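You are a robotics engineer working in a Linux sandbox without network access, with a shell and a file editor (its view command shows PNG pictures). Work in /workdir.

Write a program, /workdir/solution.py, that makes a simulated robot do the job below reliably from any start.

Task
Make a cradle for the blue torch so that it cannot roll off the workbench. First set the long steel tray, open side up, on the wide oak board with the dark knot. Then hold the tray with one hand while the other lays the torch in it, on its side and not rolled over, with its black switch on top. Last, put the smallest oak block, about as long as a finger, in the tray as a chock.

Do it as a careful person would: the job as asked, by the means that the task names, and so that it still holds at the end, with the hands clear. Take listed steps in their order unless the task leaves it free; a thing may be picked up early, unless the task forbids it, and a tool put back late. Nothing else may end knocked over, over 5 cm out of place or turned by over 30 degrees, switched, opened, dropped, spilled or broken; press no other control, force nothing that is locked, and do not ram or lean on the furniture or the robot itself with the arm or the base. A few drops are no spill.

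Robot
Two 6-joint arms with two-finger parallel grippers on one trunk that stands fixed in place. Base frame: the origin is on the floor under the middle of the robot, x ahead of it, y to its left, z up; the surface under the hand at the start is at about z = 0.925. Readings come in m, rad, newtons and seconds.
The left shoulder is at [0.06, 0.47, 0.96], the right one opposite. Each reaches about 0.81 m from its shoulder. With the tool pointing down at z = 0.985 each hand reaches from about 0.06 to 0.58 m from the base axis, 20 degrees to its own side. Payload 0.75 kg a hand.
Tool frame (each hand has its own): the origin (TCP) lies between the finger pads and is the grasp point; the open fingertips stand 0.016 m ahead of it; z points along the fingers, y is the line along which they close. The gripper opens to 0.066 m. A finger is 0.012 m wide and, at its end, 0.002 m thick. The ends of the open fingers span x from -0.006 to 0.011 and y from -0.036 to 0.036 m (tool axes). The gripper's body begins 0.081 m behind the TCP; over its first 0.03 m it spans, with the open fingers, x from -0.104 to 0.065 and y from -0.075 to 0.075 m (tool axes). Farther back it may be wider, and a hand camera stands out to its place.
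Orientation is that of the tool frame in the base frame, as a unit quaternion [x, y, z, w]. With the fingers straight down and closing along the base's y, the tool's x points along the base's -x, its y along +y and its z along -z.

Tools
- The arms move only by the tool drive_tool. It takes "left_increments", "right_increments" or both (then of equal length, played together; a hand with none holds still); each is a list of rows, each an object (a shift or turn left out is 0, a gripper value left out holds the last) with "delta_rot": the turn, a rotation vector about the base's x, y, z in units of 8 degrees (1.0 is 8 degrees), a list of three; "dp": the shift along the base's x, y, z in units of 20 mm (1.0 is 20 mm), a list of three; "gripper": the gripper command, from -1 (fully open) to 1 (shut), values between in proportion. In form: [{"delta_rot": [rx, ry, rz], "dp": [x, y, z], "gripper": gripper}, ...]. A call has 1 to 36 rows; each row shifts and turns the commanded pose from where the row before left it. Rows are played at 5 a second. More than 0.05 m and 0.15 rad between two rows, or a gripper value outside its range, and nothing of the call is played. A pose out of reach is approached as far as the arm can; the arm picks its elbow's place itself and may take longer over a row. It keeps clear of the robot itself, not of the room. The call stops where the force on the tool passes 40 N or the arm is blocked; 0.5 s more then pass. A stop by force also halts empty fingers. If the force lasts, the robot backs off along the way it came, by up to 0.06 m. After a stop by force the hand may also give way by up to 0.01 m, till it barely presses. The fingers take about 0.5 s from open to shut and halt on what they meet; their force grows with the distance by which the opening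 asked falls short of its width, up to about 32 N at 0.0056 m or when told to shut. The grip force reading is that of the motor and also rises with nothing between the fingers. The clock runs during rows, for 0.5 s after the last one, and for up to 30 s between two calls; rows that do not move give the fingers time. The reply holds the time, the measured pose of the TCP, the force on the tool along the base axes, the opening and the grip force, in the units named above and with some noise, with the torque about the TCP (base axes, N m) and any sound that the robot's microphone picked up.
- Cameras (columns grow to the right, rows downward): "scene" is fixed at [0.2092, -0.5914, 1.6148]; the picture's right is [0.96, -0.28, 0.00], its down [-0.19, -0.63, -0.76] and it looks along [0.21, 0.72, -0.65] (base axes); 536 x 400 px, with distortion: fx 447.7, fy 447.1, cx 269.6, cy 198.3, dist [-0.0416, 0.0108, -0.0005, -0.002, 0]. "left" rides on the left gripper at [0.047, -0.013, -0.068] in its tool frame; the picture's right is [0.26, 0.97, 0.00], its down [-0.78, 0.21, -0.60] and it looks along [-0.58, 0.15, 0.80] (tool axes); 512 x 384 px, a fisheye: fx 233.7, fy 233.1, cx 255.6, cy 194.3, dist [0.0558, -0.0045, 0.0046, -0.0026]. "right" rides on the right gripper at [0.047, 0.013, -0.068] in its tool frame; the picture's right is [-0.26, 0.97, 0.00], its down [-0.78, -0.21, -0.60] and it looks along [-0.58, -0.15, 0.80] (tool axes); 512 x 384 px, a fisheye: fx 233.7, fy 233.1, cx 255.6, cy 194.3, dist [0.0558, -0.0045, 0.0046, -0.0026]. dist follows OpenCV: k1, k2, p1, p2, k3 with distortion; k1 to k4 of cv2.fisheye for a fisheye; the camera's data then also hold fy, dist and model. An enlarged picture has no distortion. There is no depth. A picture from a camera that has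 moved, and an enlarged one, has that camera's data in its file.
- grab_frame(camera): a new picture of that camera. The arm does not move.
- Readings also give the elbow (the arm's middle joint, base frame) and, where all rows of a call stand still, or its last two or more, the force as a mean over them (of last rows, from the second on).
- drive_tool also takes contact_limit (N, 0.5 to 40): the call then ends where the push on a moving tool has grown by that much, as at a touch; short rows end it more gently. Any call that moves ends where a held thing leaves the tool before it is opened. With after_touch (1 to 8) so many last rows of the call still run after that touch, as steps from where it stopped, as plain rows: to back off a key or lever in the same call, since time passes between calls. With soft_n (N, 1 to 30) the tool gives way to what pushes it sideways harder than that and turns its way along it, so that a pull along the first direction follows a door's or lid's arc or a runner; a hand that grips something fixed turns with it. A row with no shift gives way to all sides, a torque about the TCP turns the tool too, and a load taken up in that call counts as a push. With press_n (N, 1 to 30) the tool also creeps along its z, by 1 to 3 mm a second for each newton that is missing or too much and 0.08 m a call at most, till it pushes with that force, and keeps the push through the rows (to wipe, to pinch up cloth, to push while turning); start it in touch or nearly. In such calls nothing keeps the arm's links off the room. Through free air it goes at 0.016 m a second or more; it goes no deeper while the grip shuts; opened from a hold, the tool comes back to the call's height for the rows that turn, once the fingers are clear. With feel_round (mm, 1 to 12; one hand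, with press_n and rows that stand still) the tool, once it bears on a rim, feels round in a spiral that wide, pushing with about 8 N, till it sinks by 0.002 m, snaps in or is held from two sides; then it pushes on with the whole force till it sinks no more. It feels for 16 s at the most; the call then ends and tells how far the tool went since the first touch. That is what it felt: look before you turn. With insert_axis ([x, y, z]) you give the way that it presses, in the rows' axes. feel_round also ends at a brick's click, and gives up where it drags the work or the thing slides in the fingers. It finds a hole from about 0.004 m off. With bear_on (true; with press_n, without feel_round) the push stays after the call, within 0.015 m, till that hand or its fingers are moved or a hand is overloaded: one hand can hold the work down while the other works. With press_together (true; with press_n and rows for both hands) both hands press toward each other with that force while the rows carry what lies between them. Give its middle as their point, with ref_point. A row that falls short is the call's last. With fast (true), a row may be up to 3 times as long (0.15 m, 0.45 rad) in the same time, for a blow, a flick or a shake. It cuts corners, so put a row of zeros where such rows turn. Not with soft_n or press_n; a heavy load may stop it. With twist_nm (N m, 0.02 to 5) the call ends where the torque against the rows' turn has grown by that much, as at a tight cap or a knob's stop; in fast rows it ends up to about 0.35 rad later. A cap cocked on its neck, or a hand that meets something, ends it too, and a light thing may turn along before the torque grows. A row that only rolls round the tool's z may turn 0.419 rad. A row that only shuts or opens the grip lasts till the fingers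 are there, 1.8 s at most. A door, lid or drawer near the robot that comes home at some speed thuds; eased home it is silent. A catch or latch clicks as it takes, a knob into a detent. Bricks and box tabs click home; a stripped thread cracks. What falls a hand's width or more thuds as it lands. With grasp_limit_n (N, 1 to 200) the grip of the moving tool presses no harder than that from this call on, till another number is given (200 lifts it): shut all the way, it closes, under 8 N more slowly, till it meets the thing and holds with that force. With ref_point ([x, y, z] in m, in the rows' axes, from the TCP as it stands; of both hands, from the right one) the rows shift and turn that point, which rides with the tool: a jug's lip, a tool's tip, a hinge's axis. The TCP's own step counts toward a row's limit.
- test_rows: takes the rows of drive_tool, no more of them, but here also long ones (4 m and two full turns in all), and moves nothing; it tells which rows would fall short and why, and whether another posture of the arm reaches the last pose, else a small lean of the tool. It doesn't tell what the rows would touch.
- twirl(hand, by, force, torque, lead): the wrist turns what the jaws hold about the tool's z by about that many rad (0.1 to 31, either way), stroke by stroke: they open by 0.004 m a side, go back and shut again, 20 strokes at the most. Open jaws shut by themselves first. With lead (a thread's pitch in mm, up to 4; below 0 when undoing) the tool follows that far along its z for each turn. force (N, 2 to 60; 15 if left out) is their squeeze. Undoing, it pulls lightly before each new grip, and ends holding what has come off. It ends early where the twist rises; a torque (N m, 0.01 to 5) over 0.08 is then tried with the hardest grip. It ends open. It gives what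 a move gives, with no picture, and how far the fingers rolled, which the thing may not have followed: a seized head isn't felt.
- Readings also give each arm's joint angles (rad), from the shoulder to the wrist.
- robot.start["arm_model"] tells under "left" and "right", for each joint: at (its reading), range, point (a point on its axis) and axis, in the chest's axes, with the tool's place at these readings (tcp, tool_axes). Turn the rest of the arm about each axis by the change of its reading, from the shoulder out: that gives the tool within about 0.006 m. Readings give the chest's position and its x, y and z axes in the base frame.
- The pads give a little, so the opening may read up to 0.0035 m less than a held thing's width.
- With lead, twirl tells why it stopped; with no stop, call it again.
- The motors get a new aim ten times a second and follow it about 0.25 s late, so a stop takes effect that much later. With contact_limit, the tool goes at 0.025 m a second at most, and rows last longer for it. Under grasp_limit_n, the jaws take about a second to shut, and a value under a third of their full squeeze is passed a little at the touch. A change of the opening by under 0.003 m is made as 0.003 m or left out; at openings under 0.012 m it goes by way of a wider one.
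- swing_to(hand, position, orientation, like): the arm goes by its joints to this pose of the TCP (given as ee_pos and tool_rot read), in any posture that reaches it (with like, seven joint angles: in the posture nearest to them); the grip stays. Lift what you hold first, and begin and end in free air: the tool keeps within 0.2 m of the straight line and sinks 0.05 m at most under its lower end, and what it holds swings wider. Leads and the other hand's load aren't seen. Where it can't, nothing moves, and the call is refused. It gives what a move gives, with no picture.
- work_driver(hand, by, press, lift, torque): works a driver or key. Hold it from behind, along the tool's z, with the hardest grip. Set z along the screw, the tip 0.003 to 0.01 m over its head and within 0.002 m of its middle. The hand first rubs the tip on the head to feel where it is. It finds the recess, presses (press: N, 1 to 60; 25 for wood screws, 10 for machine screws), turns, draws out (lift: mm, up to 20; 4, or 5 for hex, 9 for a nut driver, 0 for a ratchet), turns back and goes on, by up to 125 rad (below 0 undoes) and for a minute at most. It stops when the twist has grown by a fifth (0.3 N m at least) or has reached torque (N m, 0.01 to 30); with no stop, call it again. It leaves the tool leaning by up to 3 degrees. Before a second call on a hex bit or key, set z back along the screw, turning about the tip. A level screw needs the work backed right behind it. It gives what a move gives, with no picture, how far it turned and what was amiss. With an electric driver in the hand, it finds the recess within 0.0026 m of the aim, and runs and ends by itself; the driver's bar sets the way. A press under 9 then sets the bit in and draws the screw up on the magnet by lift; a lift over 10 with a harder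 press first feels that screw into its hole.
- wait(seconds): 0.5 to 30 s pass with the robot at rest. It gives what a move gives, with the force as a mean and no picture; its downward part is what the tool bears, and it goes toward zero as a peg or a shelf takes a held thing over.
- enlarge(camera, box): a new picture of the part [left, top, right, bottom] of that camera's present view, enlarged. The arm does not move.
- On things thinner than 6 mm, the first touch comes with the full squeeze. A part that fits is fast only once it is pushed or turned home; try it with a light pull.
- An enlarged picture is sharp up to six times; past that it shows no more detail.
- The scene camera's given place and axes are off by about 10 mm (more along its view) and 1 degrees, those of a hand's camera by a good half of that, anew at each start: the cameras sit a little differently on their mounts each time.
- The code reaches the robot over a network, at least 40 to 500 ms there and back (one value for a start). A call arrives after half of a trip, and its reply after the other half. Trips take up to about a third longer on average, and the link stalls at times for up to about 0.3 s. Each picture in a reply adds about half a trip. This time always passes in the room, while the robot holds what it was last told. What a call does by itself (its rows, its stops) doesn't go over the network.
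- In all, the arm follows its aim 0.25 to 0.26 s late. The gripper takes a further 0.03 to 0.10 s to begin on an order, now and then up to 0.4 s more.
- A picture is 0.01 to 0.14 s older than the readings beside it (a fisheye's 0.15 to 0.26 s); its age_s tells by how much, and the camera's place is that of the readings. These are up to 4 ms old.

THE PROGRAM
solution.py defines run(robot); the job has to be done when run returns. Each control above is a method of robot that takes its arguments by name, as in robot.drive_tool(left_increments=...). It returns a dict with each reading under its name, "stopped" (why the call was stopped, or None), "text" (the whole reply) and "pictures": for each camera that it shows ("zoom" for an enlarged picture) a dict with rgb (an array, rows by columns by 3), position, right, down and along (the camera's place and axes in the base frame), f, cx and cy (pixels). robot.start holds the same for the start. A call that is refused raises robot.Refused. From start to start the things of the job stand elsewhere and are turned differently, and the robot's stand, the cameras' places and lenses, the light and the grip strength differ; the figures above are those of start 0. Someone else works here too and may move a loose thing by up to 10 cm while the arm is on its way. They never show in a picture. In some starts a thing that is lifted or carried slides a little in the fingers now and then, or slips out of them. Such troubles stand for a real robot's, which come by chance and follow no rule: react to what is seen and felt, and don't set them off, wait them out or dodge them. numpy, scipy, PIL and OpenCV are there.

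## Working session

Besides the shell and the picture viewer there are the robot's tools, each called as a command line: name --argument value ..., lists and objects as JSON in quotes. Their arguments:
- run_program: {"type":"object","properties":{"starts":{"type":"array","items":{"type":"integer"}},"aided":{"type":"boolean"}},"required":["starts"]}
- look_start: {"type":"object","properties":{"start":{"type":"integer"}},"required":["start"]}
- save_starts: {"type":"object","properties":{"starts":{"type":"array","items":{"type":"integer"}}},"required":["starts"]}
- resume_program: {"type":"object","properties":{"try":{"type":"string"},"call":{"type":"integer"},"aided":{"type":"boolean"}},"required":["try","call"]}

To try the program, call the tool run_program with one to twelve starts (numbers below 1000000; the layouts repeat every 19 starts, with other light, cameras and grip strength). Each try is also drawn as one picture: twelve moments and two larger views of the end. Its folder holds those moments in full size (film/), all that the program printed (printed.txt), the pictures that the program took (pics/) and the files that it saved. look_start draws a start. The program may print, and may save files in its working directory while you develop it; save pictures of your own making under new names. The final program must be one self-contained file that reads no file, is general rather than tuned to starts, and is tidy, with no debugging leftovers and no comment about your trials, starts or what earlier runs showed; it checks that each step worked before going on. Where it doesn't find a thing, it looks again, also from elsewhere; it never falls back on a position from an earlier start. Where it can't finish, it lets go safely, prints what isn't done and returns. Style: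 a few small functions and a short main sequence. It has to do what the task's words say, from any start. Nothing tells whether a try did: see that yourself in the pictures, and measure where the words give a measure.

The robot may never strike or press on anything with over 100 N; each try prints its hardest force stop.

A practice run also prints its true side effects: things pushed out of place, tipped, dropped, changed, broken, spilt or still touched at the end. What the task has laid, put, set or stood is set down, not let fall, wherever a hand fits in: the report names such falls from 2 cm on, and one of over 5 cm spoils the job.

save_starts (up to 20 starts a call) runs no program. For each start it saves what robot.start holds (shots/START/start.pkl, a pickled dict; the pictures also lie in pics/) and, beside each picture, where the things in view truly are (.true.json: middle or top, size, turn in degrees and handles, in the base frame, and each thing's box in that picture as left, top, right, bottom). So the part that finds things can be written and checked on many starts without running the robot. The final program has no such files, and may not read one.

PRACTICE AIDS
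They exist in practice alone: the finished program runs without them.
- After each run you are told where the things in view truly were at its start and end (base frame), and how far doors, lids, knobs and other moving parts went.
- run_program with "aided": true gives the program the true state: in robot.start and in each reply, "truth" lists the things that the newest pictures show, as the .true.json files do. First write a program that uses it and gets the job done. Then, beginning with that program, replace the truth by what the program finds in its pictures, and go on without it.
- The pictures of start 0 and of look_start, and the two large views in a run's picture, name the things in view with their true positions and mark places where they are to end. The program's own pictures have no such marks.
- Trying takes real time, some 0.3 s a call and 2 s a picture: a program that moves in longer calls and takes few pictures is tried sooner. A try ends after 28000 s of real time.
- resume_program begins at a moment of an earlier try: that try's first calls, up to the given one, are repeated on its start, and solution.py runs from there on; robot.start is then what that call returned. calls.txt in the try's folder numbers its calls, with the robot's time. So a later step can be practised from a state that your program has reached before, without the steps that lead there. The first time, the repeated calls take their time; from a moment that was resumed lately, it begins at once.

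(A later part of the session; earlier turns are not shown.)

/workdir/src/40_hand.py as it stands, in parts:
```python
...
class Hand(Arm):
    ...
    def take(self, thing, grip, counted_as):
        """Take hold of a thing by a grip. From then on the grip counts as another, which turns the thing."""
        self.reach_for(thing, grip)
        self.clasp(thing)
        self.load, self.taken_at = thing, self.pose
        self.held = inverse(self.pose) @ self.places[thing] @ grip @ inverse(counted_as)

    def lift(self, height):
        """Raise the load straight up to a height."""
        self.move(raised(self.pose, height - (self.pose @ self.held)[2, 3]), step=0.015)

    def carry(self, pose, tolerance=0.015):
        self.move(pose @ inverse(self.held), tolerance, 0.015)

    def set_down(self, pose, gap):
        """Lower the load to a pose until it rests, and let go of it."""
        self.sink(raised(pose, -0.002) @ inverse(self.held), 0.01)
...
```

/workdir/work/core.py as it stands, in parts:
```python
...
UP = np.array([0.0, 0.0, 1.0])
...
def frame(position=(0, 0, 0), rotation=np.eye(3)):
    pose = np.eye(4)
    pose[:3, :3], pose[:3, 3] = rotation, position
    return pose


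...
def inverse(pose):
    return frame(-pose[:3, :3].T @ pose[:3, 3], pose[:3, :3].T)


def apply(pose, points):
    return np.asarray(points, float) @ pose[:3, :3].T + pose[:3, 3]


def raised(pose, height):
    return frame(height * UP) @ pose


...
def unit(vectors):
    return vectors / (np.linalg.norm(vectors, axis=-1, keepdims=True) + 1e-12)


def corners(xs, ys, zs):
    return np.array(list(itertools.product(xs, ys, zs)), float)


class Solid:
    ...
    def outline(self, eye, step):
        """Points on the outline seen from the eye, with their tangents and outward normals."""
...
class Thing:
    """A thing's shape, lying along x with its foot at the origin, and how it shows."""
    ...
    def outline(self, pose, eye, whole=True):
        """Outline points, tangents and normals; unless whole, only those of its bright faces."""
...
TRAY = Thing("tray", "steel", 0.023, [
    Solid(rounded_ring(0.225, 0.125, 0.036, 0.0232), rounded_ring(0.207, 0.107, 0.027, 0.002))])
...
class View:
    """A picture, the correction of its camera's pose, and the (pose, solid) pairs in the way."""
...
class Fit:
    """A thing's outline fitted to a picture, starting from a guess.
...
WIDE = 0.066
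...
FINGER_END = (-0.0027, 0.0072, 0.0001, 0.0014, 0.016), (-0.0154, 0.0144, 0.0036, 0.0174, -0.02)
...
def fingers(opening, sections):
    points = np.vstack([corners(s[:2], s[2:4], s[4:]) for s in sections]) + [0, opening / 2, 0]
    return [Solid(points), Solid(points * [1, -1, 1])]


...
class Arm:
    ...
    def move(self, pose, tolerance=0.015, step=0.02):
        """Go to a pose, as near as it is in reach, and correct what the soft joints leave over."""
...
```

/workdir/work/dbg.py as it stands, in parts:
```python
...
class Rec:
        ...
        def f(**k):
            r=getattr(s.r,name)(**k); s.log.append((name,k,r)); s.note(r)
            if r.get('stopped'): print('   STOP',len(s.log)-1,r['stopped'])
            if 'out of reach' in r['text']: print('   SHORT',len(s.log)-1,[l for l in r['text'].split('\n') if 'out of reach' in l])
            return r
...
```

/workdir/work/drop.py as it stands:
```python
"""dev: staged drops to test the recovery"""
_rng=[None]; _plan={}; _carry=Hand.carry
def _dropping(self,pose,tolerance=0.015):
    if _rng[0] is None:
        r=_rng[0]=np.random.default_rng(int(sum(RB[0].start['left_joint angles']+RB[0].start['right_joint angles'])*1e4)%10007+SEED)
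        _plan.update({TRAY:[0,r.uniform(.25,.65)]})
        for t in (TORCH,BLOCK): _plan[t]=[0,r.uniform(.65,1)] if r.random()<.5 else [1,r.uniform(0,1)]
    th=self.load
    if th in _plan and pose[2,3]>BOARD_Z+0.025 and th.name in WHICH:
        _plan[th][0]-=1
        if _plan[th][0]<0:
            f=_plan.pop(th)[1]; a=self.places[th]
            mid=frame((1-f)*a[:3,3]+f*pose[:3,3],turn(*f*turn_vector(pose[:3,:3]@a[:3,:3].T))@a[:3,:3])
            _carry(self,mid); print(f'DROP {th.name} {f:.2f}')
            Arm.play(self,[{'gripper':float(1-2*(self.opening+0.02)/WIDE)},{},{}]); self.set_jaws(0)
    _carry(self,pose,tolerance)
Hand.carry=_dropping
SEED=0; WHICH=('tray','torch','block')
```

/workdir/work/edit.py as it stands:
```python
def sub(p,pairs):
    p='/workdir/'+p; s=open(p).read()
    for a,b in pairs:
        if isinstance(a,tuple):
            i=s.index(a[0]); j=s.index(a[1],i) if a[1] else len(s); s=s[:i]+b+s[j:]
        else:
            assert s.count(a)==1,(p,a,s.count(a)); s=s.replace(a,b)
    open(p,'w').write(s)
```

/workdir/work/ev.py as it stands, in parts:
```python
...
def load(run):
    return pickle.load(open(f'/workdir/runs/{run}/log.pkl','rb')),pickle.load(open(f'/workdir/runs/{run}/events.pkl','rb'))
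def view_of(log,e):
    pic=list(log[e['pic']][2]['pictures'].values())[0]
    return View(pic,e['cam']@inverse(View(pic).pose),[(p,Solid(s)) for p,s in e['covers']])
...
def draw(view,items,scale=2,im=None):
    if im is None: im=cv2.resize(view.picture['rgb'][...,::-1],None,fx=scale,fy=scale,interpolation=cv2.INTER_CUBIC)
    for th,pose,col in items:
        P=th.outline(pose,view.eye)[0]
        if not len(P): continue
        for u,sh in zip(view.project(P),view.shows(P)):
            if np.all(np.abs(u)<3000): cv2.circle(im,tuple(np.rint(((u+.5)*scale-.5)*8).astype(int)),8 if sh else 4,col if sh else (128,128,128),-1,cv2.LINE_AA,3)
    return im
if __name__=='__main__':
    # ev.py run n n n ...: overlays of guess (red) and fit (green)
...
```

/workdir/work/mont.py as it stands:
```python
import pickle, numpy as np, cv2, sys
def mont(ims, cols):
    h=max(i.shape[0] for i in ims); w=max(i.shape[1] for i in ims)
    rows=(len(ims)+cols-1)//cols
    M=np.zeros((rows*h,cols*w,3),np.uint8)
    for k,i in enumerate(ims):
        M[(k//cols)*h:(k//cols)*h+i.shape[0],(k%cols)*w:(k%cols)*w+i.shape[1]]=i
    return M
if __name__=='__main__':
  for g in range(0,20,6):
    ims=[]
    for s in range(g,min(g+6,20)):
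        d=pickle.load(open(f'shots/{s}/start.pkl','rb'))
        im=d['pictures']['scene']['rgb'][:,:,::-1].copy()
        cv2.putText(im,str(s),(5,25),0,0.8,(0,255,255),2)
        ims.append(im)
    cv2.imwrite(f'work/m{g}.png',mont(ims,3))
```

```bash
cd /workdir/work; python3 - <<'E'
from edit import sub
sub('src/40_hand.py',[(('    def lift(self','    def carry('),'''    def lift(self, height):
        """Raise the load to a height, drawing it out first if it lies under the tray's overhang."""
        place, tray = self.places[self.load], self.places[TRAY]
        x, y, z = np.abs(apply(inverse(tray), self.load.outline(place, place[:3, 3] + UP)[0])).T
        if place[2, 3] < tray[2, 3] - 0.025 and np.any((x < 0.115) & (y < 0.065)):
            self.carry(raised(frame(0.05 * unit((place - tray)[:3, 3] * [1, 1, 0])) @ place, 0.008))
        self.move(raised(self.pose, height - self.places[self.load][2, 3]), step=0.015)

'''.replace('x, y, z = np.abs','x, y, _ = np.abs'))])
sub('src/40_hand.py',[('''        self.held = inverse(self.pose) @ self.places[thing] @ grip @ inverse(counted_as)
''','''        self.places[thing] = self.places[thing] @ grip @ inverse(counted_as)
        self.held = inverse(self.pose) @ self.places[thing]
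''')])
E
sed -i "s/^SEED=0; WHICH=.*/SEED=0; WHICH=('tray','torch','block')/" drop.py; cd ..; python3 work/build.py work/dbg.py work/trace.py work/drop.py
```

```text
(no output)
```

run_program --starts '[60,62,63,64,65,66]' --aided true

```text
start 60: the program ran to its end; ended at 437 s after 237 calls; force stops 0; side effects: none; picture: runs/018_start60/film.png
truly, at the start (base frame, m): magnetic parts tray middle [0.521, 0.248, 0.937], turned -90.0 degrees; thick oak sample middle [0.485, 0.065, 0.944], turned 90.0 degrees; torch middle [0.378, -0.247, 0.947], turned 25.0 degrees; magnet tray top [0.521, 0.248, 0.929], turned -90.0 degrees; oak scrap middle [0.469, -0.101, 0.935], turned 61.0 degrees; orbital sander middle [0.586, 0.491, 0.995], turned 50.0 degrees; wood router middle [0.744, 0.164, 1.039], turned -70.0 degrees
truly, at the end (base frame, m): magnetic parts tray middle [0.48, 0.063, 0.975], turned -50.0 degrees; thick oak sample middle [0.485, 0.065, 0.944], turned 90.0 degrees; torch middle [0.491, 0.043, 0.989], turned 42.0 degrees; magnet tray top [0.48, 0.063, 0.967], turned -50.0 degrees; oak scrap middle [0.432, 0.054, 0.977], turned -141.0 degrees; orbital sander middle [0.586, 0.491, 0.995], turned 50.0 degrees; box of wood screws middle [0.465, 0.576, 0.951], turned -90.0 degrees
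DROP tray 0.44 |  tray slipped out of the fingers. | DROP torch 0.70 |  torch slipped out of the fingers. | [113] regrip | DROP block 0.92 |  block slipped out of the fingers.
calls 237 clock 436.7 real 521

start 62: the program ran to its end; ended at 448 s after 238 calls; force stops 0; side effects: none; picture: runs/018_start62/film.png
truly, at the start (base frame, m): magnetic parts tray middle [0.571, 0.248, 0.937], turned -90.0 degrees; thick oak sample middle [0.45, 0.046, 0.944], turned 74.0 degrees; torch middle [0.511, -0.217, 0.947], turned -55.0 degrees; magnet tray top [0.571, 0.248, 0.929], turned -90.0 degrees; oak scrap middle [0.623, -0.274, 0.935], turned -26.0 degrees; box of wood screws middle [0.515, 0.576, 0.951], turned -90.0 degrees; orbital sander middle [0.636, 0.491, 0.995], turned 50.0 degrees; long oak offcut middle [0.643, 0.733, 0.944], turned -104.0 degrees
truly, at the end (base frame, m): magnetic parts tray middle [0.439, 0.049, 0.975], turned -52.0 degrees; thick oak sample middle [0.45, 0.046, 0.944], turned 74.0 degrees; torch middle [0.454, 0.026, 0.989], turned 42.0 degrees; magnet tray top [0.439, 0.049, 0.967], turned -52.0 degrees; oak scrap middle [0.394, 0.038, 0.982], turned 38.0 degrees; orbital sander middle [0.636, 0.491, 0.995], turned 50.0 degrees; box of wood screws middle [0.515, 0.576, 0.951], turned -90.0 degrees
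DROP tray 0.42 |  tray slipped out of the fingers. | DROP torch 0.88 |  torch slipped out of the fingers. | [111] regrip | DROP block 0.79 |  block slipped out of the fingers.
calls 238 clock 448.2 real 527

start 63: the program ran to its end; ended at 577 s after 300 calls; force stops 0; side effects: none; picture: runs/018_start63/film.png
truly, at the start (base frame, m): magnetic parts tray middle [0.521, 0.248, 0.937], turned -90.0 degrees; thick oak sample middle [0.514, 0.068, 0.944], turned -178.0 degrees; torch middle [0.374, -0.066, 0.947], turned -73.0 degrees; magnet tray top [0.521, 0.248, 0.929], turned -90.0 degrees; oak scrap middle [0.636, -0.269, 0.935], turned -4.0 degrees; orbital sander middle [0.586, 0.491, 0.995], turned 50.0 degrees
truly, at the end (base frame, m): magnetic parts tray middle [0.508, 0.057, 0.975], turned -39.0 degrees; thick oak sample middle [0.514, 0.067, 0.944], turned -178.0 degrees; torch middle [0.521, 0.041, 0.989], turned 53.0 degrees; magnet tray top [0.508, 0.057, 0.967], turned -39.0 degrees; oak scrap middle [0.464, 0.041, 0.977], turned -130.0 degrees; orbital sander middle [0.586, 0.491, 0.995], turned 50.0 degrees; box of wood screws middle [0.465, 0.576, 0.951], turned -90.0 degrees
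DROP tray 0.36 |  tray slipped out of the fingers. |  tray slipped out of the fingers. | [95] regrip  | DROP torch 0.80 |  torch slipped out of the fingers. | [165] regrip | DROP block 0.07 |  block slipped out of the fingers.
calls 300 clock 576.7 real 644

start 64: the program ran to its end; ended at 822 s after 452 calls; force stops 0; side effects: chest torch was dropped, not set down; torch was let fall 5 cm into its place; picture: runs/018_start64/film.png
truly, at the start (base frame, m): magnetic parts tray middle [0.521, 0.248, 0.937], turned -90.0 degrees; thick oak sample middle [0.484, 0.036, 0.944], turned -99.0 degrees; torch middle [0.349, -0.125, 0.947], turned 12.0 degrees; magnet tray top [0.521, 0.248, 0.929], turned -90.0 degrees; oak scrap middle [0.522, -0.174, 0.935], turned -168.0 degrees; orbital sander middle [0.586, 0.491, 0.995], turned 50.0 degrees; wood router middle [0.744, 0.164, 1.039], turned -70.0 degrees
truly, at the end (base frame, m): magnetic parts tray middle [0.477, 0.007, 0.975], turned -36.0 degrees; thick oak sample middle [0.484, 0.032, 0.944], turned -97.0 degrees; torch middle [0.5, -0.028, 0.985], turned 58.0 degrees; magnet tray top [0.477, 0.007, 0.967], turned -36.0 degrees; oak scrap middle [0.522, -0.174, 0.935], turned -168.0 degrees; orbital sander middle [0.586, 0.491, 0.995], turned 50.0 degrees; box of wood screws middle [0.465, 0.576, 0.951], turned -90.0 degrees
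e fingers. |  tray slipped out of the fingers. |  torch slipped out of the fingers. | DROP torch 0.99 |  torch slipped out of the fingers. | [214] regrip |  torch slipped out of the fingers. | [242] regrip |  right hand met something on its way down. | [272] regrip |  right hand met something on its way down. | [303] regrip |  right hand met something on its way down. | [333] regrip |  right hand met something on its way down. | [363] regrip |  right hand met something on its way down. | [393] regrip |  right hand met something on its way down. | [424] regrip |  right hand met something on its way down. | Not done: the torch does not lie in the tray  | Not done: the block is not in the tray.
calls 452 clock 822.2 real 828

start 65: the program ran to its end; ended at 502 s after 266 calls; force stops 0; side effects: none; picture: runs/018_start65/film.png
truly, at the start (base frame, m): magnetic parts tray middle [0.521, 0.198, 0.937], turned -90.0 degrees; thick oak sample middle [0.461, -0.012, 0.944], turned -75.0 degrees; torch middle [0.49, -0.296, 0.947], turned -17.0 degrees; magnet tray top [0.521, 0.198, 0.929], turned -90.0 degrees; oak scrap middle [0.532, -0.166, 0.935], turned 72.0 degrees; box of wood screws middle [0.465, 0.526, 0.951], turned -90.0 degrees; long oak offcut middle [0.593, 0.683, 0.944], turned -104.0 degrees; orbital sander middle [0.586, 0.441, 0.995], turned 50.0 degrees
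truly, at the end (base frame, m): magnetic parts tray middle [0.467, -0.029, 0.975], turned -30.0 degrees; thick oak sample middle [0.462, -0.015, 0.944], turned -76.0 degrees; torch middle [0.49, -0.047, 0.989], turned 69.0 degrees; magnet tray top [0.467, -0.029, 0.967], turned -30.0 degrees; oak scrap middle [0.441, -0.058, 0.977], turned 60.0 degrees; orbital sander middle [0.586, 0.441, 0.995], turned 50.0 degrees; box of wood screws middle [0.465, 0.526, 0.951], turned -90.0 degrees
DROP tray 0.28 |  tray slipped out of the fingers. | DROP torch 0.49 |  torch slipped out of the fingers. | [108] regrip | DROP block 0.90 |  block slipped out of the fingers. |  right hand met something on its way down.
calls 266 clock 501.5 real 586

start 66: the program ran to its end; ended at 765 s after 327 calls; force stops 0; side effects: none; picture: runs/018_start66/film.png
truly, at the start (base frame, m): magnetic parts tray middle [0.521, 0.198, 0.937], turned -90.0 degrees; thick oak sample middle [0.483, 0.025, 0.944], turned -80.0 degrees; torch middle [0.404, -0.284, 0.947], turned -9.0 degrees; magnet tray top [0.521, 0.198, 0.929], turned -90.0 degrees; oak scrap middle [0.563, -0.186, 0.935], turned -108.0 degrees; box of wood screws middle [0.465, 0.526, 0.951], turned -90.0 degrees; long oak offcut middle [0.592, 0.683, 0.944], turned -104.0 degrees; orbital sander middle [0.586, 0.441, 0.995], turned 50.0 degrees
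truly, at the end (base frame, m): magnetic parts tray middle [0.521, 0.198, 0.937], turned -90.0 degrees; thick oak sample middle [0.483, 0.025, 0.944], turned -80.0 degrees; torch middle [0.404, -0.284, 0.947], turned -9.0 degrees; magnet tray top [0.521, 0.198, 0.929], turned -90.0 degrees; oak scrap middle [0.563, -0.186, 0.935], turned -108.0 degrees; orbital sander middle [0.586, 0.441, 0.995], turned 50.0 degrees; box of wood screws middle [0.465, 0.526, 0.951], turned -90.0 degrees
left hand met something on its way down. |  left hand met something on its way down. |  left hand met something on its way down. |  left hand met something on its way down. |  left hand met something on its way down. |  left hand met something on its way down. |  left hand met something on its way down. |  left hand met something on its way down. |  left hand met something on its way down. |  left hand met something on its way down. |  left hand met something on its way down. |  left hand met something on its way down. |  left hand met something on its way down. | Not done: the tray is not on the board. | Not done: the torch does not lie in the tray  | Not done: the block is not in the tray.
calls 327 clock 764.4 real 759
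```

```bash
cd /workdir; cut -c1-150 runs/018_start66/trace.txt | sed -n 1,24p; cat work/seq.py; cd work; python3 seq.py 018_start66 14 32
```

```text
[3] l find board (0.514,0.029,z0.925 y13 r0 p-0) m0.82 s0.85 st1.6 T(0.483,0.025,z0.925 y10 t0)
[5] l find board (0.512,0.025,z0.925 y11 r0 p-0) m0.86 s0.87 st0.1 T(0.483,0.025,z0.925 y10 t0)
[5] l bearings [3.2 0.3 2.3] rise 12 mount [0. 0. 0.]
[7] l find tray (0.543,0.208,z0.925 y1 r0 p-0) m0.96 s0.96 st0.8 T(0.521,0.198,z0.925 y0 t0)
[10] r find board (0.489,0.016,z0.925 y7 r0 p-0) m0.95 s0.96 st0.7 T(0.483,0.025,z0.925 y10 t0)
[12] r find board (0.478,0.025,z0.925 y11 r0 p-0) m0.92 s0.94 st0.1 T(0.483,0.025,z0.925 y10 t0)
[12] r bearings [-0.3  0.9 -4.4] rise 1 mount [-1.6 -8.2 -2.1]
[14] l find tray (0.544,0.209,z0.925 y1 r0 p-0) m0.94 s0.94 st0.1 T(0.521,0.198,z0.925 y0 t0)
[15] r find board (0.478,0.025,z0.925 y11 r0 p-0) m0.94 s0.96 st0.1 T(0.483,0.025,z0.925 y10 t0)
[15] plan tray x0 hd-0 p15 r-20 (0.512,0.025,z0.963 y50 r0 p-0) off [0. 0.]
[18] l find tray (0.542,0.214,z0.925 y0 r0 p-0) m0.49 s0.91 st0.2 T(0.521,0.198,z0.925 y0 t0)
[20] l find tray (0.539,0.214,z0.925 y1 r0 p-0) m0.36 s0.80 st0.5 T(0.521,0.198,z0.925 y0 t0)
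[23] TROUBLE sink the left hand met something on its way down
Trying again: the left hand met something on its way down.
[31] HOLD 0 of 0
[33] l find tray (0.544,0.210,z0.925 y1 r0 p-0) m0.95 s0.95 st0.6 T(0.521,0.198,z0.925 y0 t0)
[35] r find board (0.478,0.025,z0.925 y11 r0 p-0) m0.93 s0.95 st0.1 T(0.483,0.025,z0.925 y10 t0)
[35] plan tray x0 hd-0 p15 r-20 (0.511,0.025,z0.963 y50 r0 p-0) off [0. 0.]
[38] l find tray (0.542,0.214,z0.925 y0 r0 p-0) m0.49 s0.91 st0.2 T(0.521,0.198,z0.925 y0 t0)
[40] l find tray (0.538,0.213,z0.925 y1 r0 p-0) m0.39 s0.88 st0.6 T(0.521,0.198,z0.925 y0 t0)
[41] l find tray (0.538,0.213,z0.925 y1 r0 p-0) m0.37 s0.82 st0.1 T(0.521,0.198,z0.925 y0 t0)
[45] TROUBLE sink the left hand met something on its way down
Trying again: the left hand met something on its way down.
[53] HOLD 0 of 0
"""seq.py run a b: commanded against read position for drive calls a..b"""
from ev import *
log,E=load(sys.argv[1]); a,b=int(sys.argv[2]),int(sys.argv[3])
rd=lambda r,s:frame(r[s+'_ee_pos'],Rotation.from_quat(r[s+'_tool_rot']).as_matrix())
aim={s:rd(log[0][2],s) for s in('left','right')}; last=dict(aim)
for i,(n,k,r) in enumerate(log):
    if n!='drive_tool':
        if a<=i<=b: print(i,n,k)
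        continue
    s='left' if 'left_increments' in k else 'right'; old=aim[s].copy(); g=None
    for row in k[s+'_increments']:
        aim[s]=frame(aim[s][:3,3]+np.array(row.get('dp',[0,0,0]))*.02,turn(*np.array(row.get('delta_rot',[0,0,0]))*8*DEG)@aim[s][:3,:3]); g=row.get('gripper',g)
    now=rd(r,s)
    if a<=i<=b: print(i,s[0],f"t{r['clock']:.1f} rows {len(k[s+'_increments'])} cmd {(aim[s]-old)[:3,3]*1000} went {(now-last[s])[:3,3]*1000} aim-read {gap(aim[s],now)} F {np.array(r[s+'_ft_force'])} z {now[2,3]:.3f} op {r[s+'_opening']:.4f}",'' if g is None else f'g{g:.2f}',r['stopped'] or '',[l for l in r['text'].split('\n') if 'out of reach' in l or 'sound' in l or 'heard' in l] or '')
    last[s]=now
    if r['stopped'] or 'out of reach' in r['text']: aim[s]=now
14 grab_frame {'camera': 'left'}
15 grab_frame {'camera': 'right'}
16 l t41.7 rows 9 cmd [ 77.   20.8 -63. ] went [ 78.1  20.2 -58.8] aim-read [ 1.4 -0.  -2.6]mm [-1.1  0.4  0.1]deg F [ 2.1 -1.3  7. ] z 1.058 op 0.0660   
17 l t43.4 rows 3 cmd [0. 0. 0.] went [ 0.4  0.3 -2. ] aim-read [ 1.  -0.3 -0.6]mm [-0.9 -0.   0. ]deg F [ 3.8 -2.   6.7] z 1.056 op 0.0280 g0.15  
18 grab_frame {'camera': 'left'}
19 l t46.9 rows 7 cmd [ -0.9   4.9 -58.3] went [ -0.8   3.7 -56.4] aim-read [ 0.9  0.8 -2.4]mm [-0.7 -0.  -0.2]deg F [ 4.3 -1.8  6.9] z 0.999 op 0.0280   
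20 grab_frame {'camera': 'left'}
21 l t50.2 rows 6 cmd [ -2.7   1.5 -41.8] went [ -2.4   3.7 -41.3] aim-read [ 0.6 -1.4 -2.9]mm [-0.9  0.  -0.1]deg F [3.  0.2 7.1] z 0.958 op 0.0280   
22 l t52.0 rows 4 cmd [  0.3  -1.5 -11.7] went [ 0.8  0.  -7.1] aim-read [ 0.  -2.9 -7.5]mm [-1.   0.4 -0.3]deg F [ 5.1  1.1 17.1] z 0.951 op 0.0280   
23 l t53.5 rows 3 cmd [ 0.   0.  18.5] went [-3.  -1.3  2.6] aim-read [ 3.  -1.6  8.4]mm [-1.3 -0.8 -0.3]deg F [-14.1   4.7  -5.3] z 0.954 op 0.0280   
24 r t55.1 rows 3 cmd [0. 0. 0.] went [ 0.6  1.8 -0.5] aim-read [0.8 1.5 0.7]mm [-0.2 -0.7 -0.3]deg F [-4.  -3.7 -1.1] z 1.110 op 0.0660 g-1.00  
25 r t59.0 rows 15 cmd [ -87.3 -251.1   26.1] went [ -84.2 -247.6   25.6] aim-read [-2.3 -2.   1.2]mm [-0.4 -0.7 -0.3]deg F [12.6  7.9  7.7] z 1.136 op 0.0660   
26 r t60.6 rows 3 cmd [0. 0. 0.] went [-0.2 -0.2 -0.1] aim-read [-2.1 -1.8  1.3]mm [-0.4 -0.7 -0.3]deg F [9.4 7.6 5.7] z 1.136 op 0.0660 g-1.00  
27 l t62.3 rows 3 cmd [0. 0. 0.] went [ 0.5 -1.4  1.5] aim-read [ 2.5 -0.2  6.9]mm [-0.9 -0.8 -0.1]deg F [ 0.6 -0.1 -0.6] z 0.955 op 0.0440 g-0.33  
28 l t65.4 rows 11 cmd [-3.6 -1.3 91.7] went [-0.6 -1.  75.5] aim-read [-0.5 -0.5 23.1]mm [-1.2 -2.4 -0.1]deg F [-1.5 -0.4 -8.9] z 1.030 op 0.0440   
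29 l t67.0 rows 3 cmd [ 0.  -0.  39.8] went [-1.9  1.5 59.9] aim-read [ 1.4 -2.   3.1]mm [-0.7 -0.2 -0.2]deg F [-21.8   7.4 -11.1] z 1.090 op 0.0440   
30 l t70.5 rows 13 cmd [-228.7   46.6   32.1] went [-222.8   42.2   32.6] aim-read [-4.5  2.3  2.5]mm [-0.8 -0.4 -0.2]deg F [13.1 -7.1  7.8] z 1.123 op 0.0440   
31 l t72.3 rows 3 cmd [0. 0. 0.] went [-1.2  0.6 -0.4] aim-read [-3.3  1.7  2.9]mm [-0.9 -0.5  0.1]deg F [12.5 -6.9  7.3] z 1.123 op 0.0660 g-1.00  
32 l t75.3 rows 10 cmd [156.8 -67.9  -3.4] went [151.3 -65.7  -2.4] aim-read [ 2.2 -0.4  2. ]mm [-0.6 -0.1  0.1]deg F [-19.6   9.5 -13.3] z 1.120 op 0.0660   
```

```bash
cd /workdir; cut -c1-150 runs/018_start64/trace.txt | grep -v "bearings\|still\| l find\|find board" | sed -n 1,125p
```

```text
[15] plan tray x0 hd-0 p15 r-20 (0.497,0.044,z0.963 y40 r0 p-0) off [0. 0.]
[23] l down [-0.3 -0.3  0.3]mm [-0.2 -0.1  0.1]deg push 6 open 0.0281
[24] l clasp tray 0.0023 rel [-0.3 61.  23.8] x-0 hd-0 p15 r-20
DROP tray 0.64
[29] TROUBLE play the tray slipped out of the fingers
Trying again: the tray slipped out of the fingers.
[37] HOLD 0 of 0
[39] l aslant tray (0.514,0.128,z0.953 y25 r-17 p10)  m0.90 s0.97 st2.0 T(0.502,0.124,z0.922 y28 t18)
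[41] plan tray x0 hd-0 p15 r-3 (0.496,0.044,z0.963 y40 r0 p-0) off [0. 0.]
[44] l aslant tray NO guess (0.514,0.128,z0.953 y25 r-17 p10)  T(0.527,0.187,z0.923 y21 t12)
Trying again: the tray is not where it was.
[51] HOLD 0 of 0
[53] l aslant tray (0.538,0.192,z0.945 y19 r-10 p6)  m0.84 s0.90 st2.1 T(0.527,0.187,z0.923 y21 t12)
[55] plan tray x0 hd-0 p15 r-10 (0.497,0.044,z0.963 y40 r0 p-0) off [0. 0.]
[58] l aslant tray (0.538,0.195,z0.944 y19 r-12 p7) guess (0.538,0.192,z0.945 y19 r-10 p6) m0.48 s1.00 st0.4 T(0.527,0.187,z0.923 y21 t12)
[60] l aslant tray (0.538,0.196,z0.943 y19 r-12 p5) guess (0.538,0.195,z0.944 y19 r-12 p7) m0.45 s1.00 st0.3 T(0.527,0.187,z0.923 y21 t12)
[64] l down [-0.4 -0.3 -1.5]mm [-0.1  0.  -0.1]deg push 7 open 0.0278
[65] l clasp tray 0.0039 rel [ 0.5 60.5 22.3] x0 hd0 p15 r-10
   STOP 67 stopped in row 4 (left hand): the held thing left the tool; the commanded pose is now the measured one
[67] TROUBLE play the tray slipped out of the fingers
Trying again: the tray slipped out of the fingers.
[75] HOLD 0 of 0
[77] l aslant tray (0.531,0.204,z0.943 y18 r-20 p2)  m0.90 s0.90 st0.6 T(0.519,0.199,z0.922 y19 t21)
[79] plan tray x0 hd-0 p15 r-0 (0.497,0.043,z0.963 y40 r0 p-0) off [0. 0.]
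[82] l aslant tray (0.531,0.207,z0.943 y18 r-21 p1) guess (0.531,0.204,z0.943 y18 r-20 p2) m0.44 s0.99 st0.2 T(0.519,0.199,z0.922 y19 t21)
[84] l aslant tray (0.532,0.207,z0.942 y19 r-21 p0) guess (0.531,0.207,z0.943 y18 r-21 p1) m0.42 s1.00 st0.3 T(0.519,0.199,z0.922 y19 t21)
[92] l down [-3.2  3.3  3.3]mm [0.8 1.6 0.2]deg push -4 open 0.0278
[93] l clasp tray 0.0023 rel [-0.7 63.9 31. ] x-1 hd0 p14 r1
   STOP 94 stopped in row 7 (left hand): the held thing left the tool; the commanded pose is now the measured one
[94] TROUBLE play the tray slipped out of the fingers
Trying again: the tray slipped out of the fingers.
[102] HOLD 0 of 0
[106] plan tray x0 hd-0 p15 r-20 (0.497,0.039,z0.963 y40 r0 p-0) off [0. 0.]
[115] l down [ 1.8  0.2 -0. ]mm [ 0.1  0.1 -0. ]deg push 7 open 0.0278
[116] l clasp tray 0.0023 rel [ 1.7 60.2 23.7] x2 hd-0 p15 r-20
[119] r aslant tray (0.489,0.023,z0.993 y40 r-3 p-2) guess (0.482,0.025,z0.997 y40 r1 p-1) m0.73 s0.79 st0.9 T(0.486,0.029,z0.987 y40 t2)
[123] l down [0.1 0.3 2.4]mm [-0.  -0.   0.1]deg push -7 open 0.0023
[126] r find tray (0.484,0.025,z0.963 y40 r0 p-0) m0.79 s0.79 st0.4 T(0.482,0.031,z0.963 y40 t0)
[126] HOLD 1 of 1
[128] r find torch (0.346,-0.132,z0.925 y13 r0 p-0) m0.97 s0.97 st0.1 T(0.349,-0.125,z0.925 y12 t0)
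[128] roll -3
[128] plan torch c0.1 x0 x4 hd0 p45 r-0 hold x70 hd-0 p-10 r-20
[132] r find torch (0.359,-0.138,z0.925 y12 r0 p-0) m0.51 s0.92 st0.2 T(0.349,-0.125,z0.925 y12 t0)
[134] r find torch (0.358,-0.136,z0.925 y11 r0 p-0) m0.57 s0.90 st0.9 T(0.349,-0.125,z0.925 y12 t0)
[137] r down [-1.   1.7 -0.2]mm [-0.1  0.1  0.6]deg push 6 open 0.0481
[138] r clasp torch 0.0276 rel [ 2.9  1.7 23.2] x3 hd1 p45 r-3
[148] l down [-0.6  1.3 -2.6]mm [ 0.1 -0.2 -0.2]deg push 5 open 0.0273
[149] l clasp tray 0.0029 rel [70.1 62.2 22.3] x70 hd-0 p-10 r-20
   STOP 150 stopped in row 7 (right hand): the held thing left the tool; the commanded pose is now the measured one
[150] TROUBLE play the torch slipped out of the fingers
Trying again: the torch slipped out of the fingers.
[165] r find tray (0.482,0.026,z0.963 y40 r0 p-0) m0.96 s0.96 st0.5 T(0.481,0.033,z0.963 y40 t0)
[165] HOLD 1 of 1
[167] r find torch (0.347,-0.138,z0.925 y14 r0 p-0) m0.97 s0.97 st0.2 T(0.350,-0.130,z0.925 y13 t0)
[167] roll -1
[167] plan torch c0.1 x0 x4 hd0 p45 r-0 hold x70 hd-0 p-10 r-20
[171] r find torch (0.359,-0.142,z0.925 y13 r0 p-0) m0.50 s0.91 st0.2 T(0.350,-0.130,z0.925 y13 t0)
[173] r find torch (0.362,-0.140,z0.925 y12 r0 p-0) m0.55 s0.85 st0.7 T(0.350,-0.130,z0.925 y13 t0)
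[176] r down [ 0.6 -0.4 -0.6]mm [-0.1  0.2 -0.2]deg push 6 open 0.0481
[177] r clasp torch 0.0270 rel [ 4.3  0.2 23.1] x4 hd0 p45 r-2
[191] l down [-0.2  0.1 -0.4]mm [-0.3  0.  -0.2]deg push 2 open 0.0281
[192] l clasp tray 0.0029 rel [70.2 60.4 23.3] x70 hd-0 p-10 r-20
DROP torch 0.99
[197] TROUBLE play the torch slipped out of the fingers
Trying again: the torch slipped out of the fingers.
[212] r find tray (0.482,0.027,z0.963 y40 r0 p-0) m0.92 s0.92 st0.4 T(0.481,0.033,z0.963 y40 t0)
[212] HOLD 1 of 1
[214] r find torch (0.489,0.003,z0.967 y43 r0 p-0) m0.94 s0.94 st0.4 T(0.486,0.012,z0.967 y43 t0)
[214] roll -7
[214] plan torch c0.3 x0 x3 hd0 p45 r-0 hold x70 hd-0 p-10 r-20
[214] plan regrip x3 hd-0 p45 r-3 -> x3 hd-0 p45 r3
[214] handy (0.500,-0.266,z0.925 y-20 r0 p-0)
[217] r find torch (0.491,0.002,z0.967 y42 r0 p-0) m0.46 s1.00 st0.2 T(0.486,0.012,z0.967 y43 t0)
[220] r find torch (0.490,0.001,z0.967 y43 r0 p-0) m0.58 s0.92 st0.4 T(0.486,0.012,z0.967 y43 t0)
[226] r down [ 0.4  0.3 -1.3]mm [ 0.4 -0.1  0.2]deg push 7 open 0.0478
[227] r clasp torch 0.0283 rel [ 4.1 -0.2 22. ] x4 hd-0 p45 r-3
   STOP 228 stopped in row 6 (right hand): the held thing left the tool; the commanded pose is now the measured one
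[228] TROUBLE play the torch slipped out of the fingers
Trying again: the torch slipped out of the fingers.
[238] r find tray (0.482,0.026,z0.963 y40 r0 p-0) m0.96 s0.96 st0.6 T(0.481,0.033,z0.963 y40 t0)
[238] HOLD 1 of 1
[240] r find torch (0.498,-0.012,z0.967 y41 r0 p-0) m0.76 s0.76 st0.1 T(0.498,-0.007,z0.952 y45 t108)
[240] roll None
[242] r find torch (0.494,-0.008,z0.967 y42 r0 p-0) m0.99 s0.99 st1.3 T(0.498,-0.007,z0.952 y45 t108)
[242] roll 111
[242] plan torch c138.9 x-12 x-12 hd-3 p29 r0 hold x70 hd-0 p-10 r-20
[242] plan regrip x-26 hd-0 p30 r30 -> x-26 hd-0 p30 r-30
[242] handy (0.540,-0.266,z0.925 y23 r0 p-0)
[245] r find torch (0.496,-0.015,z0.967 y41 r0 p-0) m0.68 s0.82 st1.1 T(0.498,-0.007,z0.952 y45 t108)
[248] r find torch (0.497,-0.014,z0.967 y42 r0 p-0) m0.74 s0.83 st0.0 T(0.498,-0.007,z0.952 y45 t108)
[254] TROUBLE sink the right hand met something on its way down
Trying again: the right hand met something on its way down.
[265] r find tray (0.483,0.021,z0.963 y39 r0 p-0) m0.87 s0.96 st1.6 T(0.481,0.029,z0.963 y40 t0)
[265] HOLD 1 of 1
[268] r find torch (0.495,-0.019,z0.967 y41 r0 p-0) m0.77 s0.77 st0.4 T(0.498,-0.011,z0.952 y44 t108)
[268] roll None
[272] r find torch (0.495,-0.013,z0.967 y41 r0 p-0) m0.99 s0.99 st0.9 T(0.498,-0.011,z0.952 y44 t108)
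[272] roll 109
[272] plan torch c132.6 x-12 x-12 hd-3 p29 r0 hold x70 hd-0 p-10 r-20
[272] plan regrip x-26 hd-0 p30 r30 -> x-26 hd-0 p30 r-30
[272] handy (0.540,-0.266,z0.925 y23 r0 p-0)
[277] r find torch (0.496,-0.020,z0.967 y41 r0 p-0) m0.64 s0.78 st0.2 T(0.498,-0.011,z0.952 y44 t108)
[279] r find torch (0.497,-0.018,z0.967 y41 r0 p-0) m0.74 s0.83 st0.2 T(0.498,-0.011,z0.952 y44 t108)
[285] TROUBLE sink the right hand met something on its way down
Trying again: the right hand met something on its way down.
[297] r find tray (0.483,0.017,z0.963 y39 r0 p-0) m0.87 s0.95 st1.3 T(0.481,0.024,z0.963 y39 t0)
[297] HOLD 1 of 1
[299] r find torch (0.496,-0.022,z0.967 y40 r0 p-0) m0.77 s0.77 st0.5 T(0.497,-0.016,z0.952 y44 t108)
[299] roll None
[303] r find torch (0.494,-0.017,z0.967 y40 r0 p-0) m0.99 s0.99 st1.1 T(0.497,-0.016,z0.952 y44 t108)
[303] roll 109
[303] plan torch c133.1 x-8 x0 hd-3 p29 r0 hold x70 hd-0 p0 r-20
[303] plan regrip x-26 hd-0 p30 r30 -> x-26 hd-0 p30 r-30
[303] handy (0.540,-0.266,z0.925 y23 r0 p-0)
[307] r find torch (0.495,-0.024,z0.967 y41 r0 p-0) m0.65 s0.80 st0.9 T(0.497,-0.016,z0.952 y44 t108)
[310] r find torch (0.497,-0.023,z0.967 y41 r0 p-0) m0.73 s0.83 st0.3 T(0.497,-0.016,z0.952 y44 t108)
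[316] TROUBLE sink the right hand met something on its way down
Trying again: the right hand met something on its way down.
[328] r find tray (0.485,0.014,z0.963 y39 r0 p-0) m0.87 s0.95 st1.2 T(0.483,0.021,z0.963 y40 t0)
[328] HOLD 1 of 1
[330] r find torch (0.496,-0.026,z0.967 y40 r0 p-0) m0.77 s0.77 st0.5 T(0.499,-0.019,z0.952 y44 t108)
[330] roll None
[333] r find torch (0.496,-0.021,z0.967 y41 r0 p-0) m0.99 s0.99 st1.1 T(0.499,-0.019,z0.952 y44 t108)
[333] roll 111
[333] plan torch c138.0 x-8 x0 hd-3 p29 r0 hold x70 hd-0 p0 r-20
```

```bash
cd /workdir/work; cat > t_cal.py <<'E'
"""camera calibration over all logged runs"""
from ev import *
import glob,os
def cases():
    for d in sorted(glob.glob('/workdir/runs/01[1-9]_*')+glob.glob('/workdir/runs/0[2-9]*')):
        c=f'/workdir/work/cal/{os.path.basename(d)}.pkl'
        if not os.path.exists(c):
            if not os.path.exists(d+'/events.pkl'): continue
            log=pickle.load(open(d+'/log.pkl','rb')); out=[]
            for side in ('left','right'):
                pics=[]; last=log[0][2]
                for n,k,r in log:
                    if side+'_ee_pos' in r: last=r
                    if side in r.get('pictures',{}) and n in('start','grab_frame') and last[side+'_opening']>0.065 and len(pics)<5:
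                        pics.append((r['pictures'][side],frame(last[side+'_ee_pos'],Rotation.from_quat(last[side+'_tool_rot']).as_matrix())))
                out.append((side,pics))
            os.makedirs('/workdir/work/cal',exist_ok=True); pickle.dump(out,open(c,'wb'))
        for side,pics in pickle.load(open(c,'rb')): yield os.path.basename(d),side,pics
ends=Thing("fingers","dark",0,fingers(WIDE,FINGER_END))
if __name__=='__main__':
    ims=[]
    for name,side,pics in cases():
        pic,reading=pics[1]
        view=View({**pic,'rgb':np.maximum(pic['rgb'],pics[0][0]['rgb'])})
        fit=Fit(view,ends,reading,(0.007,0.006,0.007,0.006),view.eye,(30,20,10,5,3))
        m=inverse(fit.skew@fit.pose)@reading
        if fit.matched<0.6:
            print(name,side,f'{fit.matched:.2f}',m[:3,3]*1000)
            im=draw(view,[(ends,reading,(0,0,255)),(ends,fit.skew@fit.pose,(0,255,0))],1.25); cv2.putText(im,f'{name} {side} {fit.matched:.2f}',(5,18),0,0.55,(0,255,255),1); ims.append((fit.matched,im))
    ims.sort(key=lambda t:t[0]); cv2.imwrite('s.png',mont([i for _,i in ims[:4]],2))
E
python3 t_cal.py; ls cal | wc -l
```

```text
018_start66 left 0.32 [2.9 3.2 6.6]
35
```

View /workdir/work/s.png

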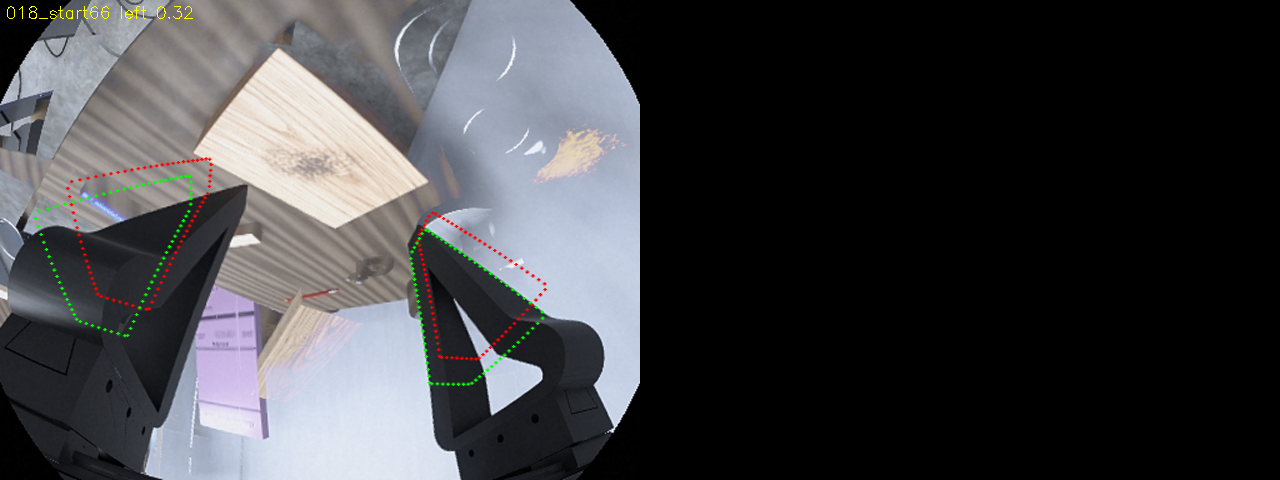

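```bash
cd /workdir/work; cat > t_cal2.py <<'E'
from t_cal import *
import time
def cal(view,reading):
    fits=[Fit(view,ends,frame(s)@reading,(0.012,0.006,0.012,0.006),view.eye,(24,14,8,5,3)) for s in corners(*[(-0.008,0.008)]*3)]
    return sorted(fits,key=lambda f:-f.matched)
if __name__=='__main__':
    M=[]
    for name,side,pics in cases():
        pic,reading=pics[1]; t=time.time()
        view=View({**pic,'rgb':np.maximum(pic['rgb'],pics[0][0]['rgb'])})
        old=Fit(view,ends,reading,(0.007,0.006,0.007,0.006),view.eye,(30,20,10,5,3))
        fs=cal(view,reading); fit=fs[0]
        m=inverse(fit.skew@fit.pose)@reading; mo=inverse(old.skew@old.pose)@reading; M.append(m[:3,3]*1000)
        n=sum(f.matched>.55 for f in fs)
        if n<6 or np.abs(m-mo)[:3,3].max()>.0005 or fit.matched<.62: print(name,side,f'{fit.matched:.2f} n{n}',m[:3,3]*1000,(m-mo)[:3,3]*1000,f'{time.time()-t:.1f}s')
    print(np.std(M,0),np.abs(M).max(0))
    M=[]
    for s in range(60):
        d=pickle.load(open(f'/workdir/shots/{s}/start.pkl','rb'))
        for side in('left','right'):
            reading=frame(d[side+'_ee_pos'],Rotation.from_quat(d[side+'_tool_rot']).as_matrix()); fs=cal(View(d['pictures'][side]),reading); fit=fs[0]
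            m=inverse(fit.skew@fit.pose)@reading; M.append([*m[:3,3]*1000,fit.matched*100,sum(f.matched>fit.matched-.08 for f in fs)])
    M=np.array(M); print(M.std(0),np.abs(M).max(0),M.min(0)); print(M[np.argsort(-np.linalg.norm(M[:,:3],axis=1))[:8]])
E
time python3 t_cal2.py
```

```text
012_start16 left 0.64 n5 [4.5 5.2 0.8] [-0.4 -0.2  1.1] 0.4s
012_start16 right 0.68 n5 [-3.9 -3.6  2.3] [ 0.  0. -0.] 0.4s
012_start8 left 0.66 n4 [ 0.6  3.  -3.2] [ 0.  0. -0.] 0.3s
012_start8 right 0.68 n5 [ 0.5  2.8 -4.3] [ 0.  0. -0.] 0.3s
013_start16 left 0.64 n5 [4.8 5.2 0.8] [-0.3 -0.2  1.1] 0.3s
013_start16 right 0.68 n5 [-4.3 -4.   2.4] [-0. -0.  0.] 0.3s
013_start9 left 0.68 n3 [-5.2 -1.2  4.5] [ 0.   0.  -0.2] 0.3s
013_start9 right 0.68 n5 [-1.5 -1.8 -0.2] [-0.  0.  0.] 0.3s
014_start0 left 0.66 n4 [ 0.8 -6.7 -0.4] [ 0. -0. -0.] 0.3s
014_start0 right 0.68 n5 [-7.8 -1.5  3.6] [-0.  0.  0.] 0.3s
014_start12 left 0.68 n3 [-4.3 -1.2  1.4] [-0.  0.  0.] 0.4s
014_start12 right 0.68 n5 [-5.5 -6.4  1.7] [-0.  -0.   0.1] 0.4s
014_start18 left 0.68 n5 [-0.6 -4.1  4. ] [-0. -0.  0.] 0.3s
014_start18 right 0.66 n4 [ 0.   0.6 -2.2] [-0.  0.  0.] 0.3s
014_start9 left 0.68 n4 [-5.2 -1.2  4.5] [ 0.   0.  -0.1] 0.3s
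015_start1 left 0.68 n4 [ 0.2  1.7 -4.2] [ 0.  0. -0.] 0.3s
015_start11 left 0.68 n4 [ 1.3 -3.1 -0.8] [-0. -0.  0.] 0.4s
015_start11 right 0.70 n5 [-0.7 -6.   0.5] [-0. -0.  0.] 0.3s
015_start17 left 0.68 n3 [ 1.8 -2.  -6.5] [ 0. -0. -0.] 0.3s
015_start17 right 0.66 n5 [ 4.9 -0.6 -2.1] [-0.  0.  0.] 0.3s
015_start2 right 0.68 n4 [-2.2 -1.7  0.8] [-0. -0.  0.] 0.3s
015_start4 left 0.64 n4 [-1.7  0.4  1.2] [-0.  0.  0.] 0.3s
015_start6 left 0.67 n2 [  9.8  -4.7 -14.1] [ 0.  -0.  -0.1] 0.3s
015_start6 right 0.68 n4 [-2.   0.8 -6.7] [ 0.  0. -0.] 0.3s
016_start10 right 0.68 n5 [ 1.4 -0.3 -2.6] [-0. -0.  0.] 0.4s
016_start13 right 0.68 n3 [ 4.2  5.6 -9.4] [ 0.  -0.  -0.1] 0.4s
016_start14 left 0.68 n2 [-12.2   2.5  11. ] [-0.  -0.   0.1] 0.4s
016_start14 right 0.68 n4 [ 9.1  3.2 -5. ] [ 0.   0.  -0.1] 0.3s
016_start15 left 0.62 n3 [-2.8  6.3  7.4] [-0.   0.   0.1] 0.3s
016_start15 right 0.66 n5 [-4.9  3.1  5.1] [-0. -0.  0.] 0.3s
016_start25 left 0.67 n3 [-6.7  3.3  7.6] [-0.  -0.   0.1] 0.3s
016_start29 right 0.68 n3 [-5.3  0.9  4.1] [-0.  -0.   0.1] 0.4s
016_start3 left 0.64 n3 [ 1.7  3.2 -3.8] [ 0.   0.  -0.1] 0.4s
016_start3 right 0.69 n4 [-1.8 -5.3 -2.1] [-0. -0.  0.] 0.3s
016_start31 left 0.66 n4 [-3.1  1.1  0.4] [ 0.  0. -0.] 0.3s
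016_start31 right 0.68 n3 [-9.9 -1.1  7.5] [-0. -0.  0.] 0.3s
016_start36 left 0.66 n5 [0.4 4.2 2.9] [-0.  0.  0.] 0.3s
016_start36 right 0.67 n2 [-3.3  7.9 -0. ] [-0.  0. -0.] 0.3s
016_start5 left 0.68 n5 [-2.7 -1.   1.2] [-0.  -0.   0.1] 0.4s
016_start5 right 0.68 n4 [-0.5  5.3  3.7] [-0. -0.  0.] 0.4s
016_start7 left 0.66 n5 [-3.8  0.4  0.7] [ 0.  0. -0.] 0.4s
016_start7 right 0.68 n4 [ 0.8  6.5 -5.3] [ 0.  0. -0.] 0.3s
016_start8 left 0.66 n3 [ 0.5  2.9 -3.1] [ 0.  0. -0.] 0.4s
016_start8 right 0.67 n4 [ 0.5  2.8 -4.9] [-0.  0.  0.] 0.3s
017_start60 left 0.64 n3 [ 4.4  1.4 -7.2] [ 0.   0.  -0.1] 0.3s
017_start60 right 0.68 n4 [-5.1 -5.  -4.8] [ 0.1 -0.  -0.4] 0.3s
017_start61 left 0.64 n5 [-4.8 -2.5  2.7] [-0.  0.  0.] 0.4s
017_start61 right 0.68 n2 [  6.5   6.6 -15.6] [ 0.   0.  -0.1] 0.4s
017_start62 left 0.65 n4 [-0.6  2.7  2.4] [-0.  0.  0.] 0.4s
017_start62 right 0.68 n5 [ 2.6 -0.2 -4.7] [-0.  -0.  -0.4] 0.4s
018_start60 left 0.66 n3 [ 4.4  1.4 -7.3] [ 0.   0.  -0.1] 0.4s
018_start60 right 0.68 n4 [-4.8 -4.9 -4.5] [0.  0.  0.1] 0.3s
018_start62 left 0.66 n4 [-0.7  3.   2.5] [0. 0. 0.] 0.3s
018_start62 right 0.68 n4 [ 2.7  0.  -4.6] [-0. -0.  0.] 0.3s
018_start63 left 0.67 n5 [ 0.6 -0.5  1.9] [ 0.  0. -0.] 0.3s
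018_start63 right 0.68 n5 [ 3.1 -2.6  1.8] [-0. -0.  0.] 0.3s
018_start64 left 0.67 n4 [-5.   3.6  5.7] [-0.  0.  0.] 0.3s
018_start64 right 0.68 n5 [-2.  -1.3  1.6] [-0.  -0.   0.1] 0.3s
018_start65 left 0.68 n4 [ 11.3  -8.  -10.2] [ 0.  -0.  -0.1] 0.3s
018_start66 left 0.68 n3 [ 15.4  -8.6 -18.8] [ 12.5 -11.8 -25.4] 0.3s
018_start66 right 0.68 n3 [-1.7 -8.2 -2.1] [-0. -0.  0.] 0.3s
[4.7 3.8 5.6] [15.4  8.6 18.8]
[4.3 3.5 5.9 7.2 1.2] [12.   8.4 19.  69.1  6. ] [-12.   -8.3 -19.   33.6   1. ]
[[  9.1  -1.7 -19.   33.6   3. ]
 [  9.9  -4.8 -16.   63.2   2. ]
 [ -0.5  -2.5  17.6  61.8   5. ]
 [ -3.6   2.4  16.6  52.6   1. ]
 [  8.   -5.4 -13.2  63.2   3. ]
 [  7.1  -7.5 -12.7  58.6   1. ]
 [-12.    2.5  10.4  64.5   1. ]
 [ -4.7  -8.3  10.5  67.1   3. ]]
real	0m55.420s
user	0m54.988s
sys	0m0.218s
```

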